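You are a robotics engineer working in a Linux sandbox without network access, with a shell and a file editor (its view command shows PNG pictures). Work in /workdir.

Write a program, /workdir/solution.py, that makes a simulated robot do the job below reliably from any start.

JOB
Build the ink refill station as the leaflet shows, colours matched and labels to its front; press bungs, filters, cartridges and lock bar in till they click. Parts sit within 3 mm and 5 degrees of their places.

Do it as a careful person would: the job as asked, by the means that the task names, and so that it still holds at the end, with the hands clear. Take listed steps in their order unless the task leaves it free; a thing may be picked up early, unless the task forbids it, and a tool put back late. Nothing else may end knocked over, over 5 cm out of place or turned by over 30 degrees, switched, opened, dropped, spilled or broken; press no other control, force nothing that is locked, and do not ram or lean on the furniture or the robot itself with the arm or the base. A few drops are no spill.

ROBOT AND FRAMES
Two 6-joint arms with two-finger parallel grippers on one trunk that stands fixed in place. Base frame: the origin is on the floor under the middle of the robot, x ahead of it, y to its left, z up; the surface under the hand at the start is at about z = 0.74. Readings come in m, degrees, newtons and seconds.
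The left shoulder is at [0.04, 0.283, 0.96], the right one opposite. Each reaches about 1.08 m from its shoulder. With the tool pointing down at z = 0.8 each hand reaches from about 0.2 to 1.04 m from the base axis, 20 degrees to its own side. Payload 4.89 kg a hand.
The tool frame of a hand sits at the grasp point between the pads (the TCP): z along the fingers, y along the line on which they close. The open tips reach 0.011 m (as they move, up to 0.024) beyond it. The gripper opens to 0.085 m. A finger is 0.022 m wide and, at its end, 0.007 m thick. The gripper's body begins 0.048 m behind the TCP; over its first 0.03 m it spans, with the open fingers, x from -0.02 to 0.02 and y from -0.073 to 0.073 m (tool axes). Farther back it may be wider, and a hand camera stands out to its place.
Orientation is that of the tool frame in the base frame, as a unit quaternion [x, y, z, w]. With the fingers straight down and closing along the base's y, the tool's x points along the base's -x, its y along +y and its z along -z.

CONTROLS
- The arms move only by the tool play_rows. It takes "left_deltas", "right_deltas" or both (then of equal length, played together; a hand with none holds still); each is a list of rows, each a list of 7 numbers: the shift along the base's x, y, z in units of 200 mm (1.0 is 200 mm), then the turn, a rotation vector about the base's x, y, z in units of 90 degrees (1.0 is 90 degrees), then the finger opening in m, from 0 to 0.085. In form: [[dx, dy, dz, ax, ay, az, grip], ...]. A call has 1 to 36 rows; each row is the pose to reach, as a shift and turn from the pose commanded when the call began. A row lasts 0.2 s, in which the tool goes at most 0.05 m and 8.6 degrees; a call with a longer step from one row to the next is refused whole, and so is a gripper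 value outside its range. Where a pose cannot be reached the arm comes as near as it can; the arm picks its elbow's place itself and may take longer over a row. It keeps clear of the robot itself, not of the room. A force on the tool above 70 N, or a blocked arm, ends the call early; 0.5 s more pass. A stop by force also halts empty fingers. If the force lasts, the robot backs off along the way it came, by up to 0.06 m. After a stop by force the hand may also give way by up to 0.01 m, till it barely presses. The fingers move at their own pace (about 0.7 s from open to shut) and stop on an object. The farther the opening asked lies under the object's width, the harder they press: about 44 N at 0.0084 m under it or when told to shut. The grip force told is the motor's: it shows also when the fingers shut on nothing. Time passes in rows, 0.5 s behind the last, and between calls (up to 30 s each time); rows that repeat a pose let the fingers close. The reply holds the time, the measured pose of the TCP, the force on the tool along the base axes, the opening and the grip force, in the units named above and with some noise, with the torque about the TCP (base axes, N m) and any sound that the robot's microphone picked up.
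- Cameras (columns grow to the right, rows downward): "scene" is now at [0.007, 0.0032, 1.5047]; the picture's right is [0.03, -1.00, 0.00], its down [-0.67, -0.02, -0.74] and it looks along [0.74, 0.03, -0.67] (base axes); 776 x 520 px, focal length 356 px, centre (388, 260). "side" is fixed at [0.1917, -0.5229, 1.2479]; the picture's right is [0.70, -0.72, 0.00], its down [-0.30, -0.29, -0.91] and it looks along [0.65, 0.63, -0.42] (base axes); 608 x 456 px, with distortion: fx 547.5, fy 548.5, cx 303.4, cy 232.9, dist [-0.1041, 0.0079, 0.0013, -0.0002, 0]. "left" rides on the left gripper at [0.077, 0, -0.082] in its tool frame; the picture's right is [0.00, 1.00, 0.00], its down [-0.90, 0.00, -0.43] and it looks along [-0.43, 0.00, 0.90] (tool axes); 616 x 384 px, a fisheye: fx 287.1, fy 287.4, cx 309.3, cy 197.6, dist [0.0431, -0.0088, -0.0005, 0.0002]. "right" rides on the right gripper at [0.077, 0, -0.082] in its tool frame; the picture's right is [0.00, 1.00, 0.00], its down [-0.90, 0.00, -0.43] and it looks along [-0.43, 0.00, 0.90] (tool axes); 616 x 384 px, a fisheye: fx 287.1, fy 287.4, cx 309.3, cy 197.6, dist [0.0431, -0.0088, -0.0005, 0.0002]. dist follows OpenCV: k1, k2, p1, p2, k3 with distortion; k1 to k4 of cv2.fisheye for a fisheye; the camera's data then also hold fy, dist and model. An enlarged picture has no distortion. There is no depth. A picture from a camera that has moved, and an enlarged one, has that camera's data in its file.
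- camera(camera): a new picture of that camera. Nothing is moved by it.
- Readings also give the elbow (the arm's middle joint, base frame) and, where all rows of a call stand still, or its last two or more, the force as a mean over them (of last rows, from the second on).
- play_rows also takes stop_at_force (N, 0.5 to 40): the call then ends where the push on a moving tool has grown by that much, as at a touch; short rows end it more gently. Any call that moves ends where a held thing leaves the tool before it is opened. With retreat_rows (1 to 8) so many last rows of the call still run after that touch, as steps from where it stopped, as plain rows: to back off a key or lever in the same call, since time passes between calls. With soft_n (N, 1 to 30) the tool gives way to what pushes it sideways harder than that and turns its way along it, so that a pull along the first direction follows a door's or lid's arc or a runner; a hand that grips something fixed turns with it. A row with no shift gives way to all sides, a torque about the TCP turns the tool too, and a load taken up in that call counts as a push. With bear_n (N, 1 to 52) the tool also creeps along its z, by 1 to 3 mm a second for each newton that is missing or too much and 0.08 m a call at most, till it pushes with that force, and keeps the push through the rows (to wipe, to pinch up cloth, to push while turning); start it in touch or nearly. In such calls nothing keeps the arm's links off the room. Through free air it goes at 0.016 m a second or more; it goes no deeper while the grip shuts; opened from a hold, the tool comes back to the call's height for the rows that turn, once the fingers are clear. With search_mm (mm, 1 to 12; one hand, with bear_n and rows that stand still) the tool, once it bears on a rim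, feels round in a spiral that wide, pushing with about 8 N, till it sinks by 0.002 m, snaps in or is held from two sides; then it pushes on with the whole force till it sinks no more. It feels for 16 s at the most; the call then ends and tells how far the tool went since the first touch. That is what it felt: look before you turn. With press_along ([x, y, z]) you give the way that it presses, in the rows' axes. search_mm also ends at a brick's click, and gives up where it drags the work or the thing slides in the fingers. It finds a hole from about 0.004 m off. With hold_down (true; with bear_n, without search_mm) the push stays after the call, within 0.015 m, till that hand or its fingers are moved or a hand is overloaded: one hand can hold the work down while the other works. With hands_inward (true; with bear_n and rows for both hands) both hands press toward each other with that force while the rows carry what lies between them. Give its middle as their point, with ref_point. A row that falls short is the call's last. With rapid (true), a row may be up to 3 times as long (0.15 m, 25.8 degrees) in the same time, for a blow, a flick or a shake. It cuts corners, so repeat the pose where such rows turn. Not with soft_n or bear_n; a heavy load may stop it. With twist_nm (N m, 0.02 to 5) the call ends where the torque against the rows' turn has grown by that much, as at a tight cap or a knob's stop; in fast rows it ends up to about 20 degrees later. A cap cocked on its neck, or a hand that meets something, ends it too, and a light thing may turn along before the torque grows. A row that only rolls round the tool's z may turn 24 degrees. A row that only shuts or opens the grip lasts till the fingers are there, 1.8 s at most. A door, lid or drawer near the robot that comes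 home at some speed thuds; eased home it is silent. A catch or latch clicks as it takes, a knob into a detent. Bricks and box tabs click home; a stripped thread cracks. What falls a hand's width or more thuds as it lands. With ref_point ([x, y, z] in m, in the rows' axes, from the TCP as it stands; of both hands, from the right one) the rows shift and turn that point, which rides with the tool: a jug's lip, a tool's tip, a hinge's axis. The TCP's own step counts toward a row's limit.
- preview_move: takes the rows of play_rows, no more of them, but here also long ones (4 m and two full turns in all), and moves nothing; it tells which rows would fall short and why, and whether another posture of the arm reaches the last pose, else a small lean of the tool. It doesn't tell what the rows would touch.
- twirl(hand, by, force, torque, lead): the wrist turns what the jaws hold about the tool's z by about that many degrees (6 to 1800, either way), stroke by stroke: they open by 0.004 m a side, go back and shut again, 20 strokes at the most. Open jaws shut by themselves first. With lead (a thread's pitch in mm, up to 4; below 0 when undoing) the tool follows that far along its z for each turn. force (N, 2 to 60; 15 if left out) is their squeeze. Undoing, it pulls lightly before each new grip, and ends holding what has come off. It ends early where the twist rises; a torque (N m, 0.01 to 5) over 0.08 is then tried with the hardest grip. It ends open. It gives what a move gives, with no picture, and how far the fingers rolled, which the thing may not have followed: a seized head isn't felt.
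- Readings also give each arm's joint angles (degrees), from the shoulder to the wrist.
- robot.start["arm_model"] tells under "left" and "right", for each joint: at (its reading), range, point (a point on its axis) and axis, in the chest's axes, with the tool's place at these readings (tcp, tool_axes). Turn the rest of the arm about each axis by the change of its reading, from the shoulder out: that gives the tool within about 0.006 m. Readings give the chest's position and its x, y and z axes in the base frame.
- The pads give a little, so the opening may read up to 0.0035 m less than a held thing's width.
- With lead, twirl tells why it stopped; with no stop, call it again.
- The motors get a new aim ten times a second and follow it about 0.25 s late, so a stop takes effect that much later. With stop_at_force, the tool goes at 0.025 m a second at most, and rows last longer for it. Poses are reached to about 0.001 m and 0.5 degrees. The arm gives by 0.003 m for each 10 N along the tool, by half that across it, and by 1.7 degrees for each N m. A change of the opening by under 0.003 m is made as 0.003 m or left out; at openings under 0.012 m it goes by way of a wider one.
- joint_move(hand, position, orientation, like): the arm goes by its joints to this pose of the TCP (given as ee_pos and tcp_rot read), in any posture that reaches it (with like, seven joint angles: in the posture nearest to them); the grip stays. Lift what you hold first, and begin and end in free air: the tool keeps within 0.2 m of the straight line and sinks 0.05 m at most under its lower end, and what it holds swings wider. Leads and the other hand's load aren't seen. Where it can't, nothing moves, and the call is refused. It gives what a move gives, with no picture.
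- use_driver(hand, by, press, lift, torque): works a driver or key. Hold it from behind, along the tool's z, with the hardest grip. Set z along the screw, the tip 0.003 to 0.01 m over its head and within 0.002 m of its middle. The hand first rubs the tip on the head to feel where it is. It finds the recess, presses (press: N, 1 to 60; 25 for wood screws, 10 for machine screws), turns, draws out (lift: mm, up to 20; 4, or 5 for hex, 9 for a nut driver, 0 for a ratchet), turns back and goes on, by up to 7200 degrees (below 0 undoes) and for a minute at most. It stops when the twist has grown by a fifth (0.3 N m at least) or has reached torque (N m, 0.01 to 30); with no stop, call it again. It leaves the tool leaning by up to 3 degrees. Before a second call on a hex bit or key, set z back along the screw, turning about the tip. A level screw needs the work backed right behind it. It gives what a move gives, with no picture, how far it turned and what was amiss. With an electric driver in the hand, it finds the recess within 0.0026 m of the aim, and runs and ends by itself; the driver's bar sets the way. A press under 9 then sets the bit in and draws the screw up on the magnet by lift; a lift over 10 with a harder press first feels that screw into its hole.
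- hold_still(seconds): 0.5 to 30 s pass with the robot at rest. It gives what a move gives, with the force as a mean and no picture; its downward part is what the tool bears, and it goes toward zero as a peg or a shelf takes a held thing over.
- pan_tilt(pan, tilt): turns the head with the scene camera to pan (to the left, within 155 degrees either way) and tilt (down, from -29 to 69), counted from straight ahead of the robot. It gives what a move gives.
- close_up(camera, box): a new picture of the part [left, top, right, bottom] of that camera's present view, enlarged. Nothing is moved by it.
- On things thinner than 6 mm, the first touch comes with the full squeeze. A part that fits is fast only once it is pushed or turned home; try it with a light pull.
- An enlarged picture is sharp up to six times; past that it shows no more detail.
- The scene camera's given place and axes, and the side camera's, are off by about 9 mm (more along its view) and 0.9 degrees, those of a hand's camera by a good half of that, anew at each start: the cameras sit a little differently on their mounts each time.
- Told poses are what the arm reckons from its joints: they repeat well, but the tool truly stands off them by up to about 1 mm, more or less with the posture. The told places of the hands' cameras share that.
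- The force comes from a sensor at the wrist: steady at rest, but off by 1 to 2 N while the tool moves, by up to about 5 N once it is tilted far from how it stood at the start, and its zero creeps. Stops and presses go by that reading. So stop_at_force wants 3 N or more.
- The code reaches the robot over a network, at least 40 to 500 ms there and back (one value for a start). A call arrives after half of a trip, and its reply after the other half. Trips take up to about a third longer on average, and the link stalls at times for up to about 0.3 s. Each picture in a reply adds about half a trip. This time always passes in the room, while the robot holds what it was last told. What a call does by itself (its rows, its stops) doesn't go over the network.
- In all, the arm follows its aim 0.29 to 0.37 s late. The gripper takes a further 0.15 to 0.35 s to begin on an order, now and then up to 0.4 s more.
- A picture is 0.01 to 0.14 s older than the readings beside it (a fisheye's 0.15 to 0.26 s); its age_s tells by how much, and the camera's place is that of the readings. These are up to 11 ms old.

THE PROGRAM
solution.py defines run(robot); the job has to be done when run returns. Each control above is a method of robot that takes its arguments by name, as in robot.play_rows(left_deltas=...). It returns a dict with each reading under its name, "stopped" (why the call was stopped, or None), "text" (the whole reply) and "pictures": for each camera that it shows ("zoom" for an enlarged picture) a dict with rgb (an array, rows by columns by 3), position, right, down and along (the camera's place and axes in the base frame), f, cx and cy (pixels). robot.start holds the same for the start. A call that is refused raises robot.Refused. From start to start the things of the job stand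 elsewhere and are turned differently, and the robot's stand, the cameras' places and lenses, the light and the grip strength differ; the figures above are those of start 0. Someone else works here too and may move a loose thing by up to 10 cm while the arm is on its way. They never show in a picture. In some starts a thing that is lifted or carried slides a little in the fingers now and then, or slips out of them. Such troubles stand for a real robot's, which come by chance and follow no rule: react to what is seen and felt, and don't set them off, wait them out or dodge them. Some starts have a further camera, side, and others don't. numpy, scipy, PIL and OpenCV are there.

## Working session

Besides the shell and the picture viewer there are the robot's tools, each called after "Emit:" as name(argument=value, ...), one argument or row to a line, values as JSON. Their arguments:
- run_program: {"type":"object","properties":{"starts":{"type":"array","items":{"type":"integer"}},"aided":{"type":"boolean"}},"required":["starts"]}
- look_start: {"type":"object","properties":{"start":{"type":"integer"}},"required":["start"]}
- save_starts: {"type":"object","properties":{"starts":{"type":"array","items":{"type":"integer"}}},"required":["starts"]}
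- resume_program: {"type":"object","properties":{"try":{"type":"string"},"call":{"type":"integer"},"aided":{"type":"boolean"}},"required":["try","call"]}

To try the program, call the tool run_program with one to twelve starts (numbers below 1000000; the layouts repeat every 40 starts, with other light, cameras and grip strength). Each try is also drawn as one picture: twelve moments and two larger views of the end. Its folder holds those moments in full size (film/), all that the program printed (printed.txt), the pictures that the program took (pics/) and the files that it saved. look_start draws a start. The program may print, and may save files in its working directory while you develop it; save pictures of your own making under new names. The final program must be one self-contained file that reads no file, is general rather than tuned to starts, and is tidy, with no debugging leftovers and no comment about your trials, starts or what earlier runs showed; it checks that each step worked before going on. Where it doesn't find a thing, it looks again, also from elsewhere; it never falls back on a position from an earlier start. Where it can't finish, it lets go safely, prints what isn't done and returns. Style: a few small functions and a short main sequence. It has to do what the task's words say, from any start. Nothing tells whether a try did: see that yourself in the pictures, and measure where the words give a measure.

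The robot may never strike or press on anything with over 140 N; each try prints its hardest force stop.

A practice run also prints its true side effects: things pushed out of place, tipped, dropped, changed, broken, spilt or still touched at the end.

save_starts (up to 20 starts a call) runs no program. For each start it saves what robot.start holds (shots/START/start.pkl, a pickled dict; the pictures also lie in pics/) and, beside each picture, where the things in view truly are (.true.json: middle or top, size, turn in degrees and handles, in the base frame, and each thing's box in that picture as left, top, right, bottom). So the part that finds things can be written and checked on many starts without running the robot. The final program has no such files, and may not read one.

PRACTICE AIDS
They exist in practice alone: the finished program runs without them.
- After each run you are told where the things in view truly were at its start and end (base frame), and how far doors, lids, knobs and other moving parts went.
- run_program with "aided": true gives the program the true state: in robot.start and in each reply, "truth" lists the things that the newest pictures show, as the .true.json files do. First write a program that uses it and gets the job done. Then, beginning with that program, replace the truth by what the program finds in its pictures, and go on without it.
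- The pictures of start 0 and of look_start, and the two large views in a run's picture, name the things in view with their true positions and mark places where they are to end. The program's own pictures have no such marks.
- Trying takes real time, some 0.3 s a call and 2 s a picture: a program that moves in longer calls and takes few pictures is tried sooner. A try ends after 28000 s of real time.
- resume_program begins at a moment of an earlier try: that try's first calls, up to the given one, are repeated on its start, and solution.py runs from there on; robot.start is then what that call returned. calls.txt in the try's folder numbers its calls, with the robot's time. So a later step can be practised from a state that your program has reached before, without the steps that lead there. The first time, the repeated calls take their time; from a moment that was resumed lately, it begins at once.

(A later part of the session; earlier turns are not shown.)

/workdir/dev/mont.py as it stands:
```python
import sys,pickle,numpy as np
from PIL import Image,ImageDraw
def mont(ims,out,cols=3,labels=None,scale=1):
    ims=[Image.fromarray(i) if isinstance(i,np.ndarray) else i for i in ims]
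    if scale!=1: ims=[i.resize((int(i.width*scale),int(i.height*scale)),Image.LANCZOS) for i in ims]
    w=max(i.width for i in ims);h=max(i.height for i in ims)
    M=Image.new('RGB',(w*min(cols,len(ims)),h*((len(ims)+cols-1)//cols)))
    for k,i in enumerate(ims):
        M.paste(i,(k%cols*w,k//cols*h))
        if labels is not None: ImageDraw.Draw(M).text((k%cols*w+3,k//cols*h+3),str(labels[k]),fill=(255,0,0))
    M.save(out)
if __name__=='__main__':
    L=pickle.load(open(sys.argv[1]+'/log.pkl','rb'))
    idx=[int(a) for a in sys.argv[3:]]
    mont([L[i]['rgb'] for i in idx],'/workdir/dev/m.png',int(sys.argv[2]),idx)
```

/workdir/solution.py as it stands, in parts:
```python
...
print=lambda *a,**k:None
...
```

View /workdir/start0/pics/000_scene.png

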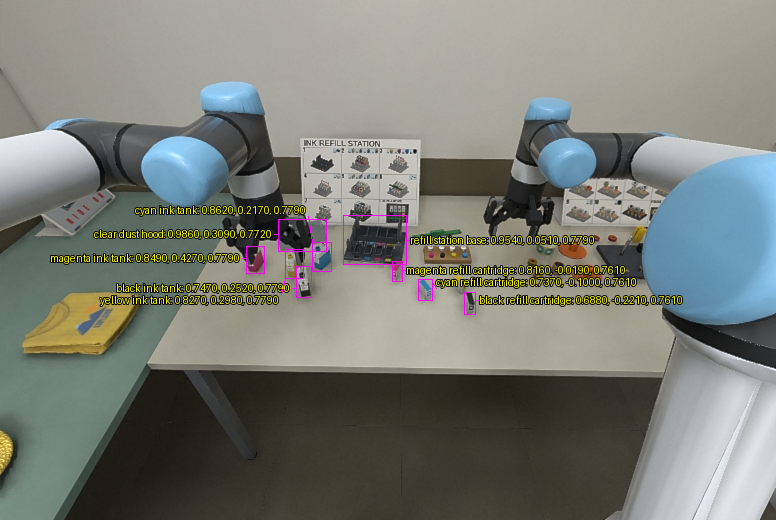

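```bash
cd /workdir; python3 -c "
import pickle
L=pickle.load(open('runs/005_start33/log.pkl','rb'))
for i,p in enumerate(L): print(i,p['cam'],p['tag'],p['tcp'],round(p['f']),p['width'])
"; python3 dev/mont.py runs/007_start1 2 0 1 2 3
```

```text
0 left base [0.819, 0.0501, 0.9307] 536 0.0851
1 left base [0.7389, 0.0498, 0.8821] 562 0.0851
2 left base [0.7998, 0.0507, 0.9109] 522 0.0851
3 left base [0.8127, 0.049, 0.9153] 526 0.0851
4 left base [0.8862, 0.0503, 0.9105] 444 0.0851
5 left base [0.7991, 0.0505, 0.9109] 527 0.0851
6 left base [0.8137, 0.05, 0.916] 525 0.0851
7 left tank [0.7641, 0.2304, 0.8888] 1208 0.0851
8 left tank [0.76, 0.2277, 0.8899] 1210 0.0851
9 left tank [0.8415, 0.2231, 0.9077] 1005 0.0851
10 left tank [0.6846, 0.2232, 0.8772] 1340 0.0851
11 left tank [0.7425, 0.2168, 0.8864] 1208 0.0851
12 left tank [0.7655, 0.2154, 0.8895] 1210 0.0851
13 left hood [0.9712, 0.3123, 0.8897] 599 0.0851
14 left hood [1.0357, 0.2963, 0.9278] 578 0.0851
15 left hood [0.9256, 0.2966, 0.868] 711 0.0851
16 left hood [0.9627, 0.2955, 0.8776] 623 0.0851
17 left finger [0.5999, 0.3006, 0.9498] 465 0.0851
18 left finger [0.5999, 0.3006, 0.9498] 465 0.0504
19 left finger [0.5999, 0.3005, 0.9498] 974 0.0203
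20 left finger [0.5999, 0.3005, 0.9498] 974 0.0
21 right base [0.804, 0.0501, 0.9272] 536 0.0851
22 right base [0.7729, 0.0416, 0.9144] 536 0.0851
23 right base [0.7669, 0.0497, 0.8789] 508 0.0851
24 right base [0.799, 0.0497, 0.9109] 526 0.0851
25 right base [0.7998, 0.0499, 0.912] 524 0.0851
26 right tray [0.8808, -0.1546, 0.8421] 559 0.0851
27 right tray [0.9517, -0.1705, 0.8694] 497 0.0851
28 right tray [0.8471, -0.1695, 0.8362] 649 0.0851
29 right tray [0.8799, -0.1835, 0.8428] 561 0.0851
30 right bar [0.9125, -0.1506, 0.8787] 534 0.0851
31 right bar [0.9981, -0.1399, 0.8909] 437 0.0851
32 right bar [0.8841, -0.1404, 0.8378] 577 0.0851
33 right bar [0.9195, -0.138, 0.8526] 503 0.0851
34 right cart [0.8131, -0.1002, 0.8421] 1357 0.0851
35 right cart [0.8093, -0.0989, 0.8423] 1362 0.0851
36 right cart [0.8904, -0.0929, 0.8524] 1054 0.0851
37 right cart [0.7583, -0.0928, 0.8475] 1514 0.0851
38 right cart [0.8112, -0.0854, 0.8416] 1356 0.0851
39 right finger [0.5999, -0.3001, 0.9495] 465 0.0851
40 right finger [0.5999, -0.3001, 0.9496] 465 0.0504
41 right finger [0.5999, -0.3001, 0.9496] 974 0.0203
42 right finger [0.5999, -0.3001, 0.9496] 974 0.0
```

View /workdir/dev/m.png

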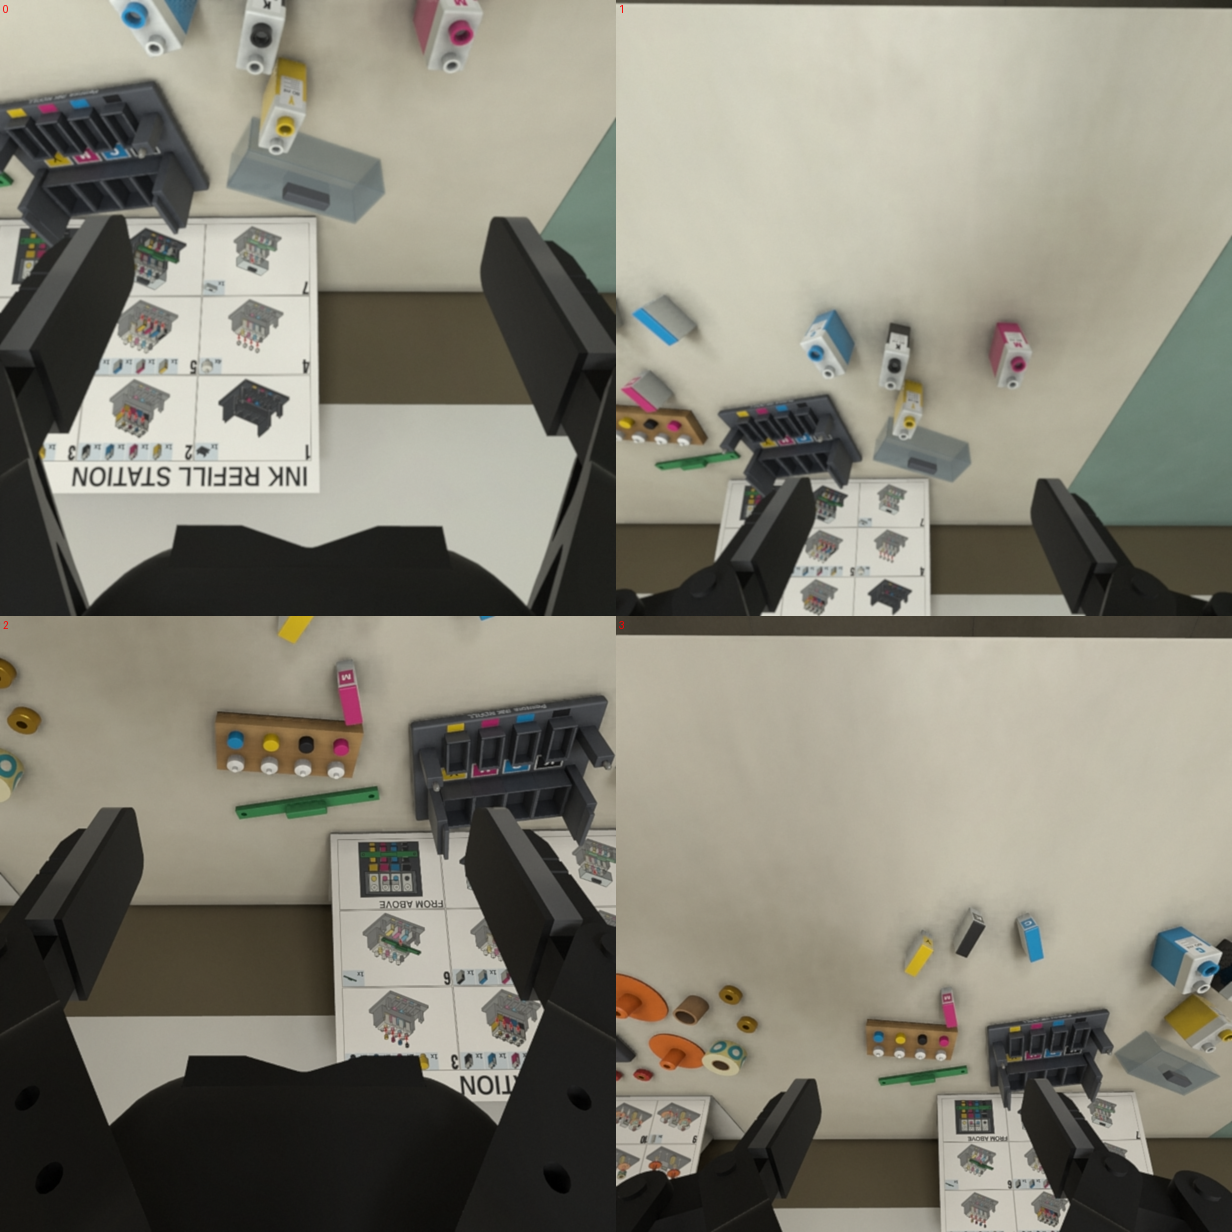

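```bash
cd /workdir; python3 dev/mont.py runs/005_start33 3 0 4 7 26 31 34
```

```text
(no output)
```

View /workdir/dev/m.png

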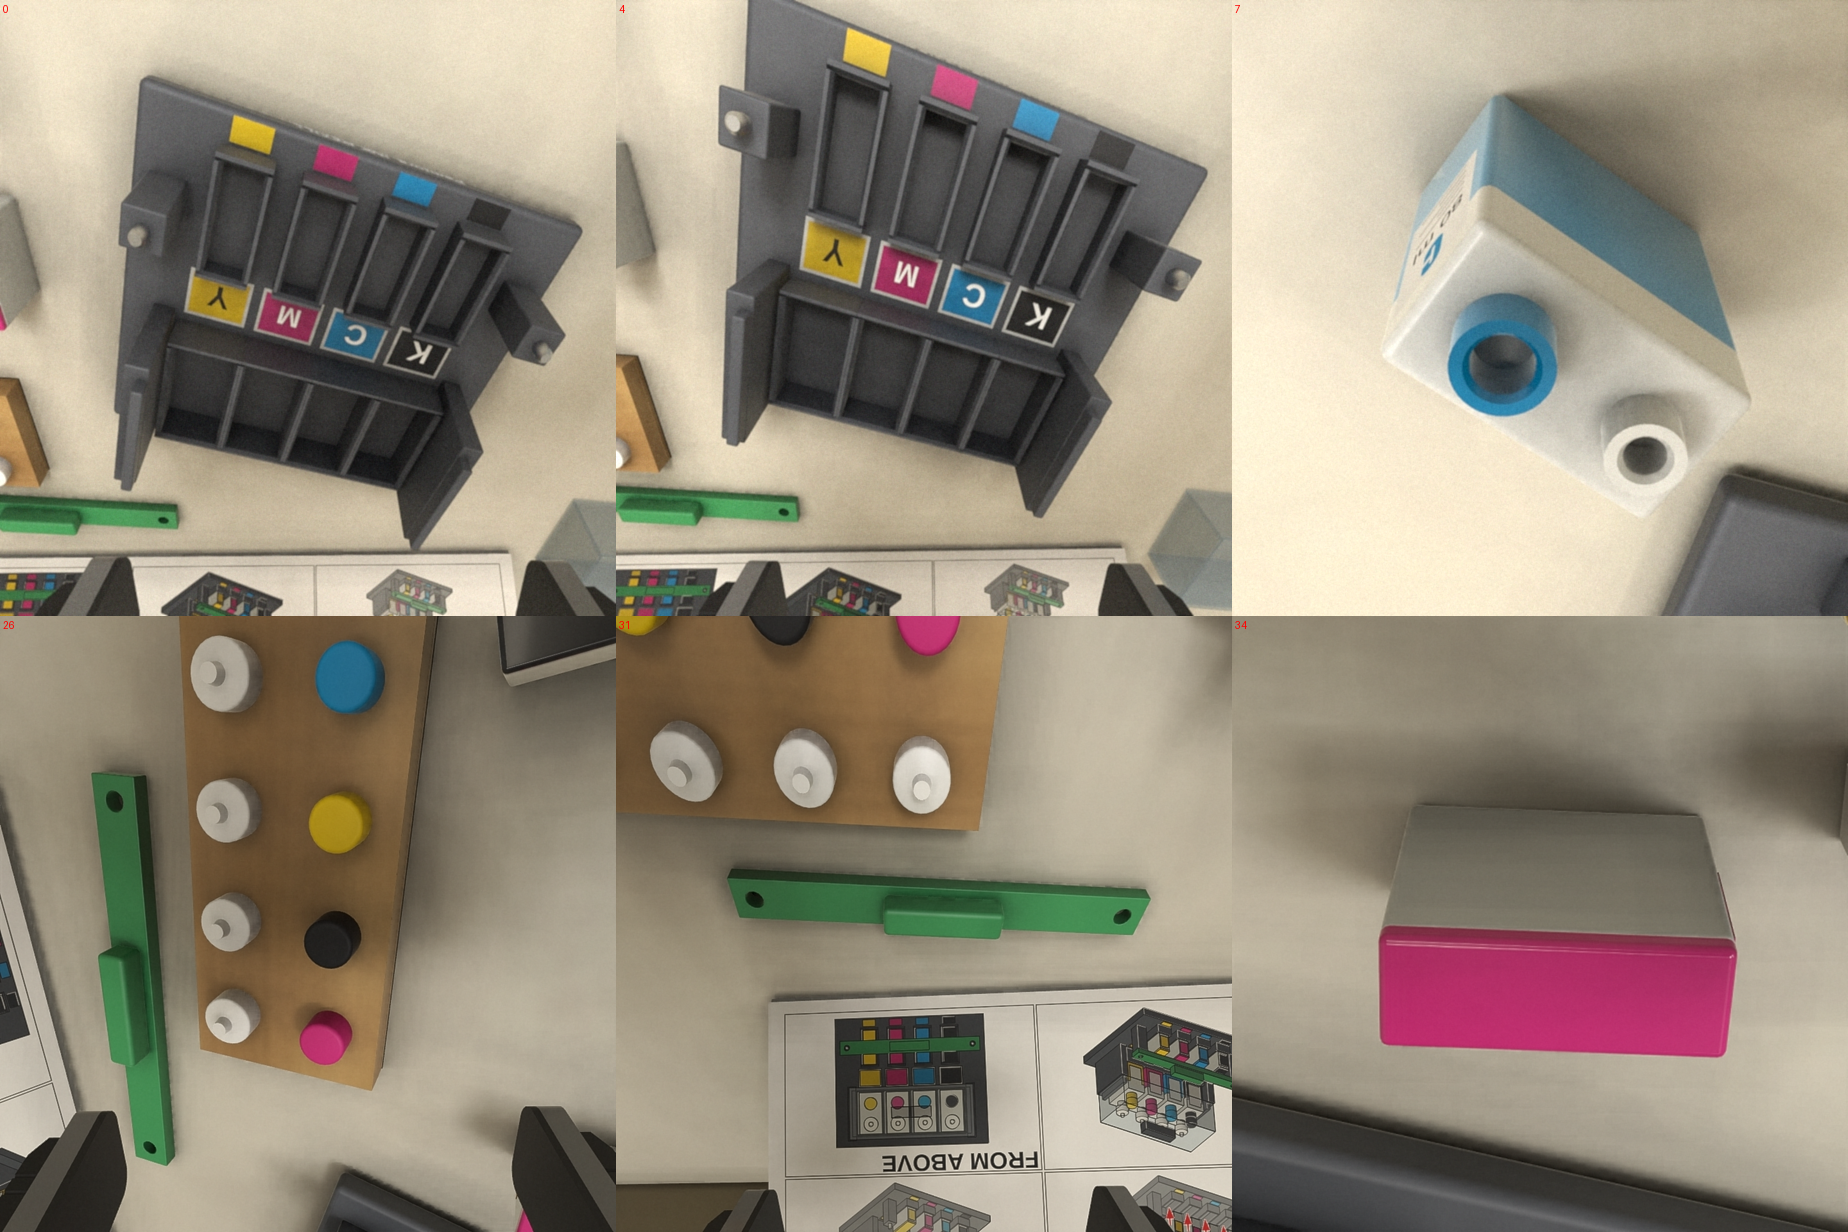

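```bash
cd /workdir; cat > dev/col.py <<'E'
import pickle,numpy as np,cv2,sys
sys.path.insert(0,'dev')
np.set_printoptions(suppress=True,precision=2,linewidth=200)
L=pickle.load(open('runs/005_start33/log.pkl','rb'))
print([ (p['tag'][0],int(np.percentile(p['rgb'][...,1],85))) for p in L])
print({k:L[0][k] for k in L[0] if k not in('rgb','truth')})
for s in (1,4,8,9,14,18,22,25,29,35,37,38):
    L=pickle.load(open(f'runs/007_start{s}/log.pkl','rb'))
    out=[]
    for i in (1,3):
        im=L[i]['rgb'].astype(np.float32);ref=np.median(im[200:400].reshape(-1,3),0)
        out.append(str(ref.astype(int)))
    hsv=cv2.cvtColor(cv2.GaussianBlur(im,(0,0),1)[250:480,170:]/ref,cv2.COLOR_RGB2HSV).reshape(-1,3)
    for n,a,b in(('wood',15,39),('yel',39,70),('gr',110,165),('cy',185,225),('mag',300,350)):
        m=(hsv[:,0]>a)&(hsv[:,0]<b)&(hsv[:,1]>.4)&(hsv[:,2]>.4)
        out.append(n+' %d %.2f %.2f'%tuple(np.median(hsv[m],0)) if m.any() else n+' -')
    f=L[2]['rgb'];out.append('palm %.2f'%(np.median(f[520:580,260:360])/ref.mean()))
    print(s,*out,sep=' | ')
E
python3 dev/col.py; grep -h "" runs/006_start33/calls.txt | head -20
```

```text
[('b', 216), ('b', 229), ('b', 215), ('b', 215), ('b', 209), ('b', 218), ('b', 230), ('t', 238), ('t', 249), ('t', 250), ('t', 226), ('t', 199), ('t', 224), ('h', 202), ('h', 209), ('h', 191), ('h', 222), ('f', 235), ('f', 237), ('f', 234), ('f', 208), ('b', 187), ('b', 207), ('b', 194), ('b', 199), ('b', 179), ('t', 171), ('t', 179), ('t', 187), ('t', 177), ('b', 177), ('b', 183), ('b', 192), ('b', 182), ('c', 170), ('c', 167), ('c', 171), ('c', 157), ('c', 157), ('f', 200), ('f', 189), ('f', 190), ('f', 190)]
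{'position': array([0.72, 0.05, 0.99]), 'right': array([-0.,  1., -0.]), 'down': array([0.76, 0.  , 0.65]), 'along': array([ 0.65,  0.  , -0.76]), 'f': 536.3, 'cx': 308.7, 'cy': 442.6, 'age_s': 0.171, 'cam': 'left', 'tag': 'base', 'box': [176, 11, 442, 277], 'tcp': [0.819, 0.0501, 0.9307], 'quat': [-0.001, 0.992, -0.001, 0.13], 'width': 0.0851}
1 | [176 173 154] | [169 162 145] | wood 33 0.44 0.71 | yel 48 0.72 0.79 | gr 141 0.51 0.60 | cy 204 0.57 0.76 | mag 327 0.63 0.98 | palm 0.13
4 | [255 254 224] | [231 220 196] | wood 33 0.44 0.74 | yel 52 0.64 0.96 | gr 141 0.49 0.62 | cy 204 0.69 0.80 | mag 324 0.66 1.01 | palm 0.95
8 | [140 127 109] | [140 136 124] | wood 33 0.44 0.69 | yel 48 0.70 0.83 | gr 142 0.51 0.60 | cy 205 0.69 0.69 | mag 327 0.64 0.96 | palm 0.17
9 | [158 142 120] | [148 135 118] | wood 32 0.45 0.74 | yel 48 0.75 0.84 | gr 141 0.51 0.61 | cy 206 0.62 0.58 | mag 326 0.64 0.94 | palm 0.16
14 | [144 132 115] | [176 165 142] | wood 33 0.44 0.71 | yel 50 0.70 0.61 | gr 141 0.50 0.62 | cy 206 0.64 0.81 | mag 326 0.63 1.00 | palm 0.14
18 | [174 161 140] | [207 191 168] | wood 33 0.44 0.72 | yel 51 0.68 1.05 | gr 141 0.49 0.60 | cy 205 0.60 0.66 | mag 326 0.65 1.02 | palm 0.15
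22 | [131 121 105] | [155 140 124] | wood 33 0.45 0.70 | yel 49 0.67 0.85 | gr 140 0.51 0.59 | cy 206 0.65 0.88 | mag 327 0.63 0.89 | palm 0.13
25 | [193 182 168] | [235 211 191] | wood 33 0.43 0.74 | yel 49 0.59 0.82 | gr 142 0.49 0.66 | cy 206 0.62 0.79 | mag 323 0.68 1.04 | palm 0.15
29 | [146 142 135] | [164 157 148] | wood 32 0.44 0.73 | yel 47 0.70 0.72 | gr 142 0.51 0.58 | cy 204 0.59 0.72 | mag 326 0.68 1.03 | palm 0.15
35 | [133 124 113] | [150 140 127] | wood 33 0.44 0.70 | yel 48 0.71 0.71 | gr 141 0.51 0.60 | cy 205 0.57 0.75 | mag 325 0.69 1.04 | palm 0.15
37 | [176 162 148] | [146 139 128] | wood 33 0.44 0.71 | yel 49 0.70 0.83 | gr 142 0.52 0.60 | cy 205 0.54 0.73 | mag 324 0.69 1.03 | palm 0.13
38 | [157 152 136] | [171 177 166] | wood 33 0.43 0.74 | yel 51 0.66 0.78 | gr 143 0.51 0.60 | cy 205 0.67 0.84 | mag 325 0.64 1.01 | palm 0.12
1 2.9 s play_rows
2 4.5 s play_rows
3 6.6 s play_rows
4 7.0 s camera
5 9.4 s play_rows
6 13.2 s play_rows
7 13.5 s camera
8 14.0 s camera
9 18.2 s play_rows
10 18.6 s camera
11 19.1 s camera
12 21.3 s play_rows
13 22.5 s play_rows
14 24.5 s play_rows
15 26.4 s play_rows
16 26.8 s camera
```

```bash
cd /workdir; python3 dev/mont.py runs/007_start4 2 0 1 2 3; python3 -c "
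import pickle
L=pickle.load(open('runs/007_start4/log.pkl','rb'))
for p in L: print({k:(list(p[k]) if k in ('position','right','down','along') else p[k]) for k in p if k not in('rgb','truth')})
"|sed 's/np.float64//g'; python3 - <<'E'
import pickle,numpy as np
for s in range(40):
    d=pickle.load(open(f'/workdir/shots/{s}/start.pkl','rb'))
    print(s,[(d['pictures'][h]['rgb'].shape[:2],d['pictures'][h]['f'],d['pictures'][h]['cx'],d['pictures'][h]['cy'],d['pictures'][h].get('model'),d['pictures'][h].get('dist')) for h in('left','right')][0], np.round(np.array(d['pictures']['left']['position'])-d['left_ee_pos'],3),np.round(d['pictures']['left']['along'],2)) if s%3==1 else None
E
```

```text
{'position': [(0.5605), (0.2707), (1.0936)], 'right': [(0.0022), (1.0), (0.0009)], 'down': [(0.726), (-0.0023), (0.6877)], 'along': [(0.6877), (-0.0008), (-0.726)], 'f': 464.7, 'cx': 306.0, 'cy': 114.6, 'age_s': 0.17, 'cam': 'left', 'tag': 'finger', 'box': [160, 200, 460, 384], 'tcp': [0.6593, 0.2704, 1.0399], 'quat': [0.001, 0.988, 0.0, 0.156], 'width': 0.0852}
{'position': [(0.5605), (0.2707), (1.0936)], 'right': [(0.0022), (1.0), (0.001)], 'down': [(0.726), (-0.0023), (0.6877)], 'along': [(0.6877), (-0.0008), (-0.726)], 'f': 288.4, 'cx': 306.2, 'cy': 414.8, 'age_s': 0.183, 'cam': 'left', 'tag': 'survey', 'box': [100, 0, 520, 260], 'tcp': [0.6593, 0.2704, 1.0399], 'quat': [0.001, 0.988, 0.0, 0.156], 'width': 0.0852}
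{'position': [(0.5622), (-0.1697), (1.095)], 'right': [(0.0008), (1.0), (0.0011)], 'down': [(0.7278), (-0.0013), (0.6858)], 'along': [(0.6858), (0.0003), (-0.7278)], 'f': 464.7, 'cx': 306.0, 'cy': 114.6, 'age_s': 0.219, 'cam': 'right', 'tag': 'finger', 'box': [160, 200, 460, 384], 'tcp': [0.6603, -0.1697, 1.0402], 'quat': [0.0, 0.988, 0.0, 0.156], 'width': 0.0852}
{'position': [(0.5622), (-0.1697), (1.095)], 'right': [(0.0008), (1.0), (0.001)], 'down': [(0.7278), (-0.0013), (0.6858)], 'along': [(0.6858), (0.0003), (-0.7278)], 'f': 288.4, 'cx': 306.2, 'cy': 414.8, 'age_s': 0.226, 'cam': 'right', 'tag': 'survey', 'box': [100, 0, 520, 260], 'tcp': [0.6603, -0.1697, 1.0402], 'quat': [0.0, 0.988, 0.0, 0.156], 'width': 0.0852}
1 ((384, 616), 287.1, 309.3, 197.6, 'fisheye', array([ 0.0431, -0.0088, -0.0005,  0.0002])) [-0.076  0.001  0.082] [ 0.43 -0.   -0.9 ]
4 ((384, 616), 287.1, 309.3, 197.6, 'fisheye', array([ 0.0431, -0.0088, -0.0005,  0.0002])) [-0.078 -0.     0.082] [ 0.43  0.   -0.9 ]
7 ((384, 616), 287.1, 309.3, 197.6, 'fisheye', array([ 0.0431, -0.0088, -0.0005,  0.0002])) [-0.077 -0.     0.082] [ 0.43 -0.   -0.9 ]
10 ((384, 616), 287.1, 309.3, 197.6, 'fisheye', array([ 0.0431, -0.0088, -0.0005,  0.0002])) [-0.077  0.     0.082] [ 0.43  0.   -0.9 ]
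13 ((384, 616), 287.1, 309.3, 197.6, 'fisheye', array([ 0.0431, -0.0088, -0.0005,  0.0002])) [-0.078  0.     0.082] [ 0.43  0.   -0.9 ]
16 ((384, 616), 287.1, 309.3, 197.6, 'fisheye', array([ 0.0431, -0.0088, -0.0005,  0.0002])) [-0.076  0.001  0.082] [ 0.43  0.   -0.9 ]
19 ((384, 616), 287.1, 309.3, 197.6, 'fisheye', array([ 0.0431, -0.0088, -0.0005,  0.0002])) [-0.077  0.     0.081] [ 0.43 -0.   -0.9 ]
22 ((384, 616), 287.1, 309.3, 197.6, 'fisheye', array([ 0.0431, -0.0088, -0.0005,  0.0002])) [-0.078 -0.     0.082] [ 0.43 -0.   -0.9 ]
25 ((384, 616), 287.1, 309.3, 197.6, 'fisheye', array([ 0.0431, -0.0088, -0.0005,  0.0002])) [-0.076 -0.     0.082] [ 0.43  0.   -0.9 ]
28 ((384, 616), 287.1, 309.3, 197.6, 'fisheye', array([ 0.0431, -0.0088, -0.0005,  0.0002])) [-0.078  0.     0.082] [ 0.43 -0.   -0.9 ]
31 ((384, 616), 287.1, 309.3, 197.6, 'fisheye', array([ 0.0431, -0.0088, -0.0005,  0.0002])) [-0.077  0.     0.082] [ 0.43  0.   -0.9 ]
34 ((384, 616), 287.1, 309.3, 197.6, 'fisheye', array([ 0.0431, -0.0088, -0.0005,  0.0002])) [-0.076 -0.001  0.082] [ 0.43  0.   -0.9 ]
37 ((384, 616), 287.1, 309.3, 197.6, 'fisheye', array([ 0.0431, -0.0088, -0.0005,  0.0002])) [-0.077  0.     0.082] [ 0.43 -0.   -0.9 ]
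```

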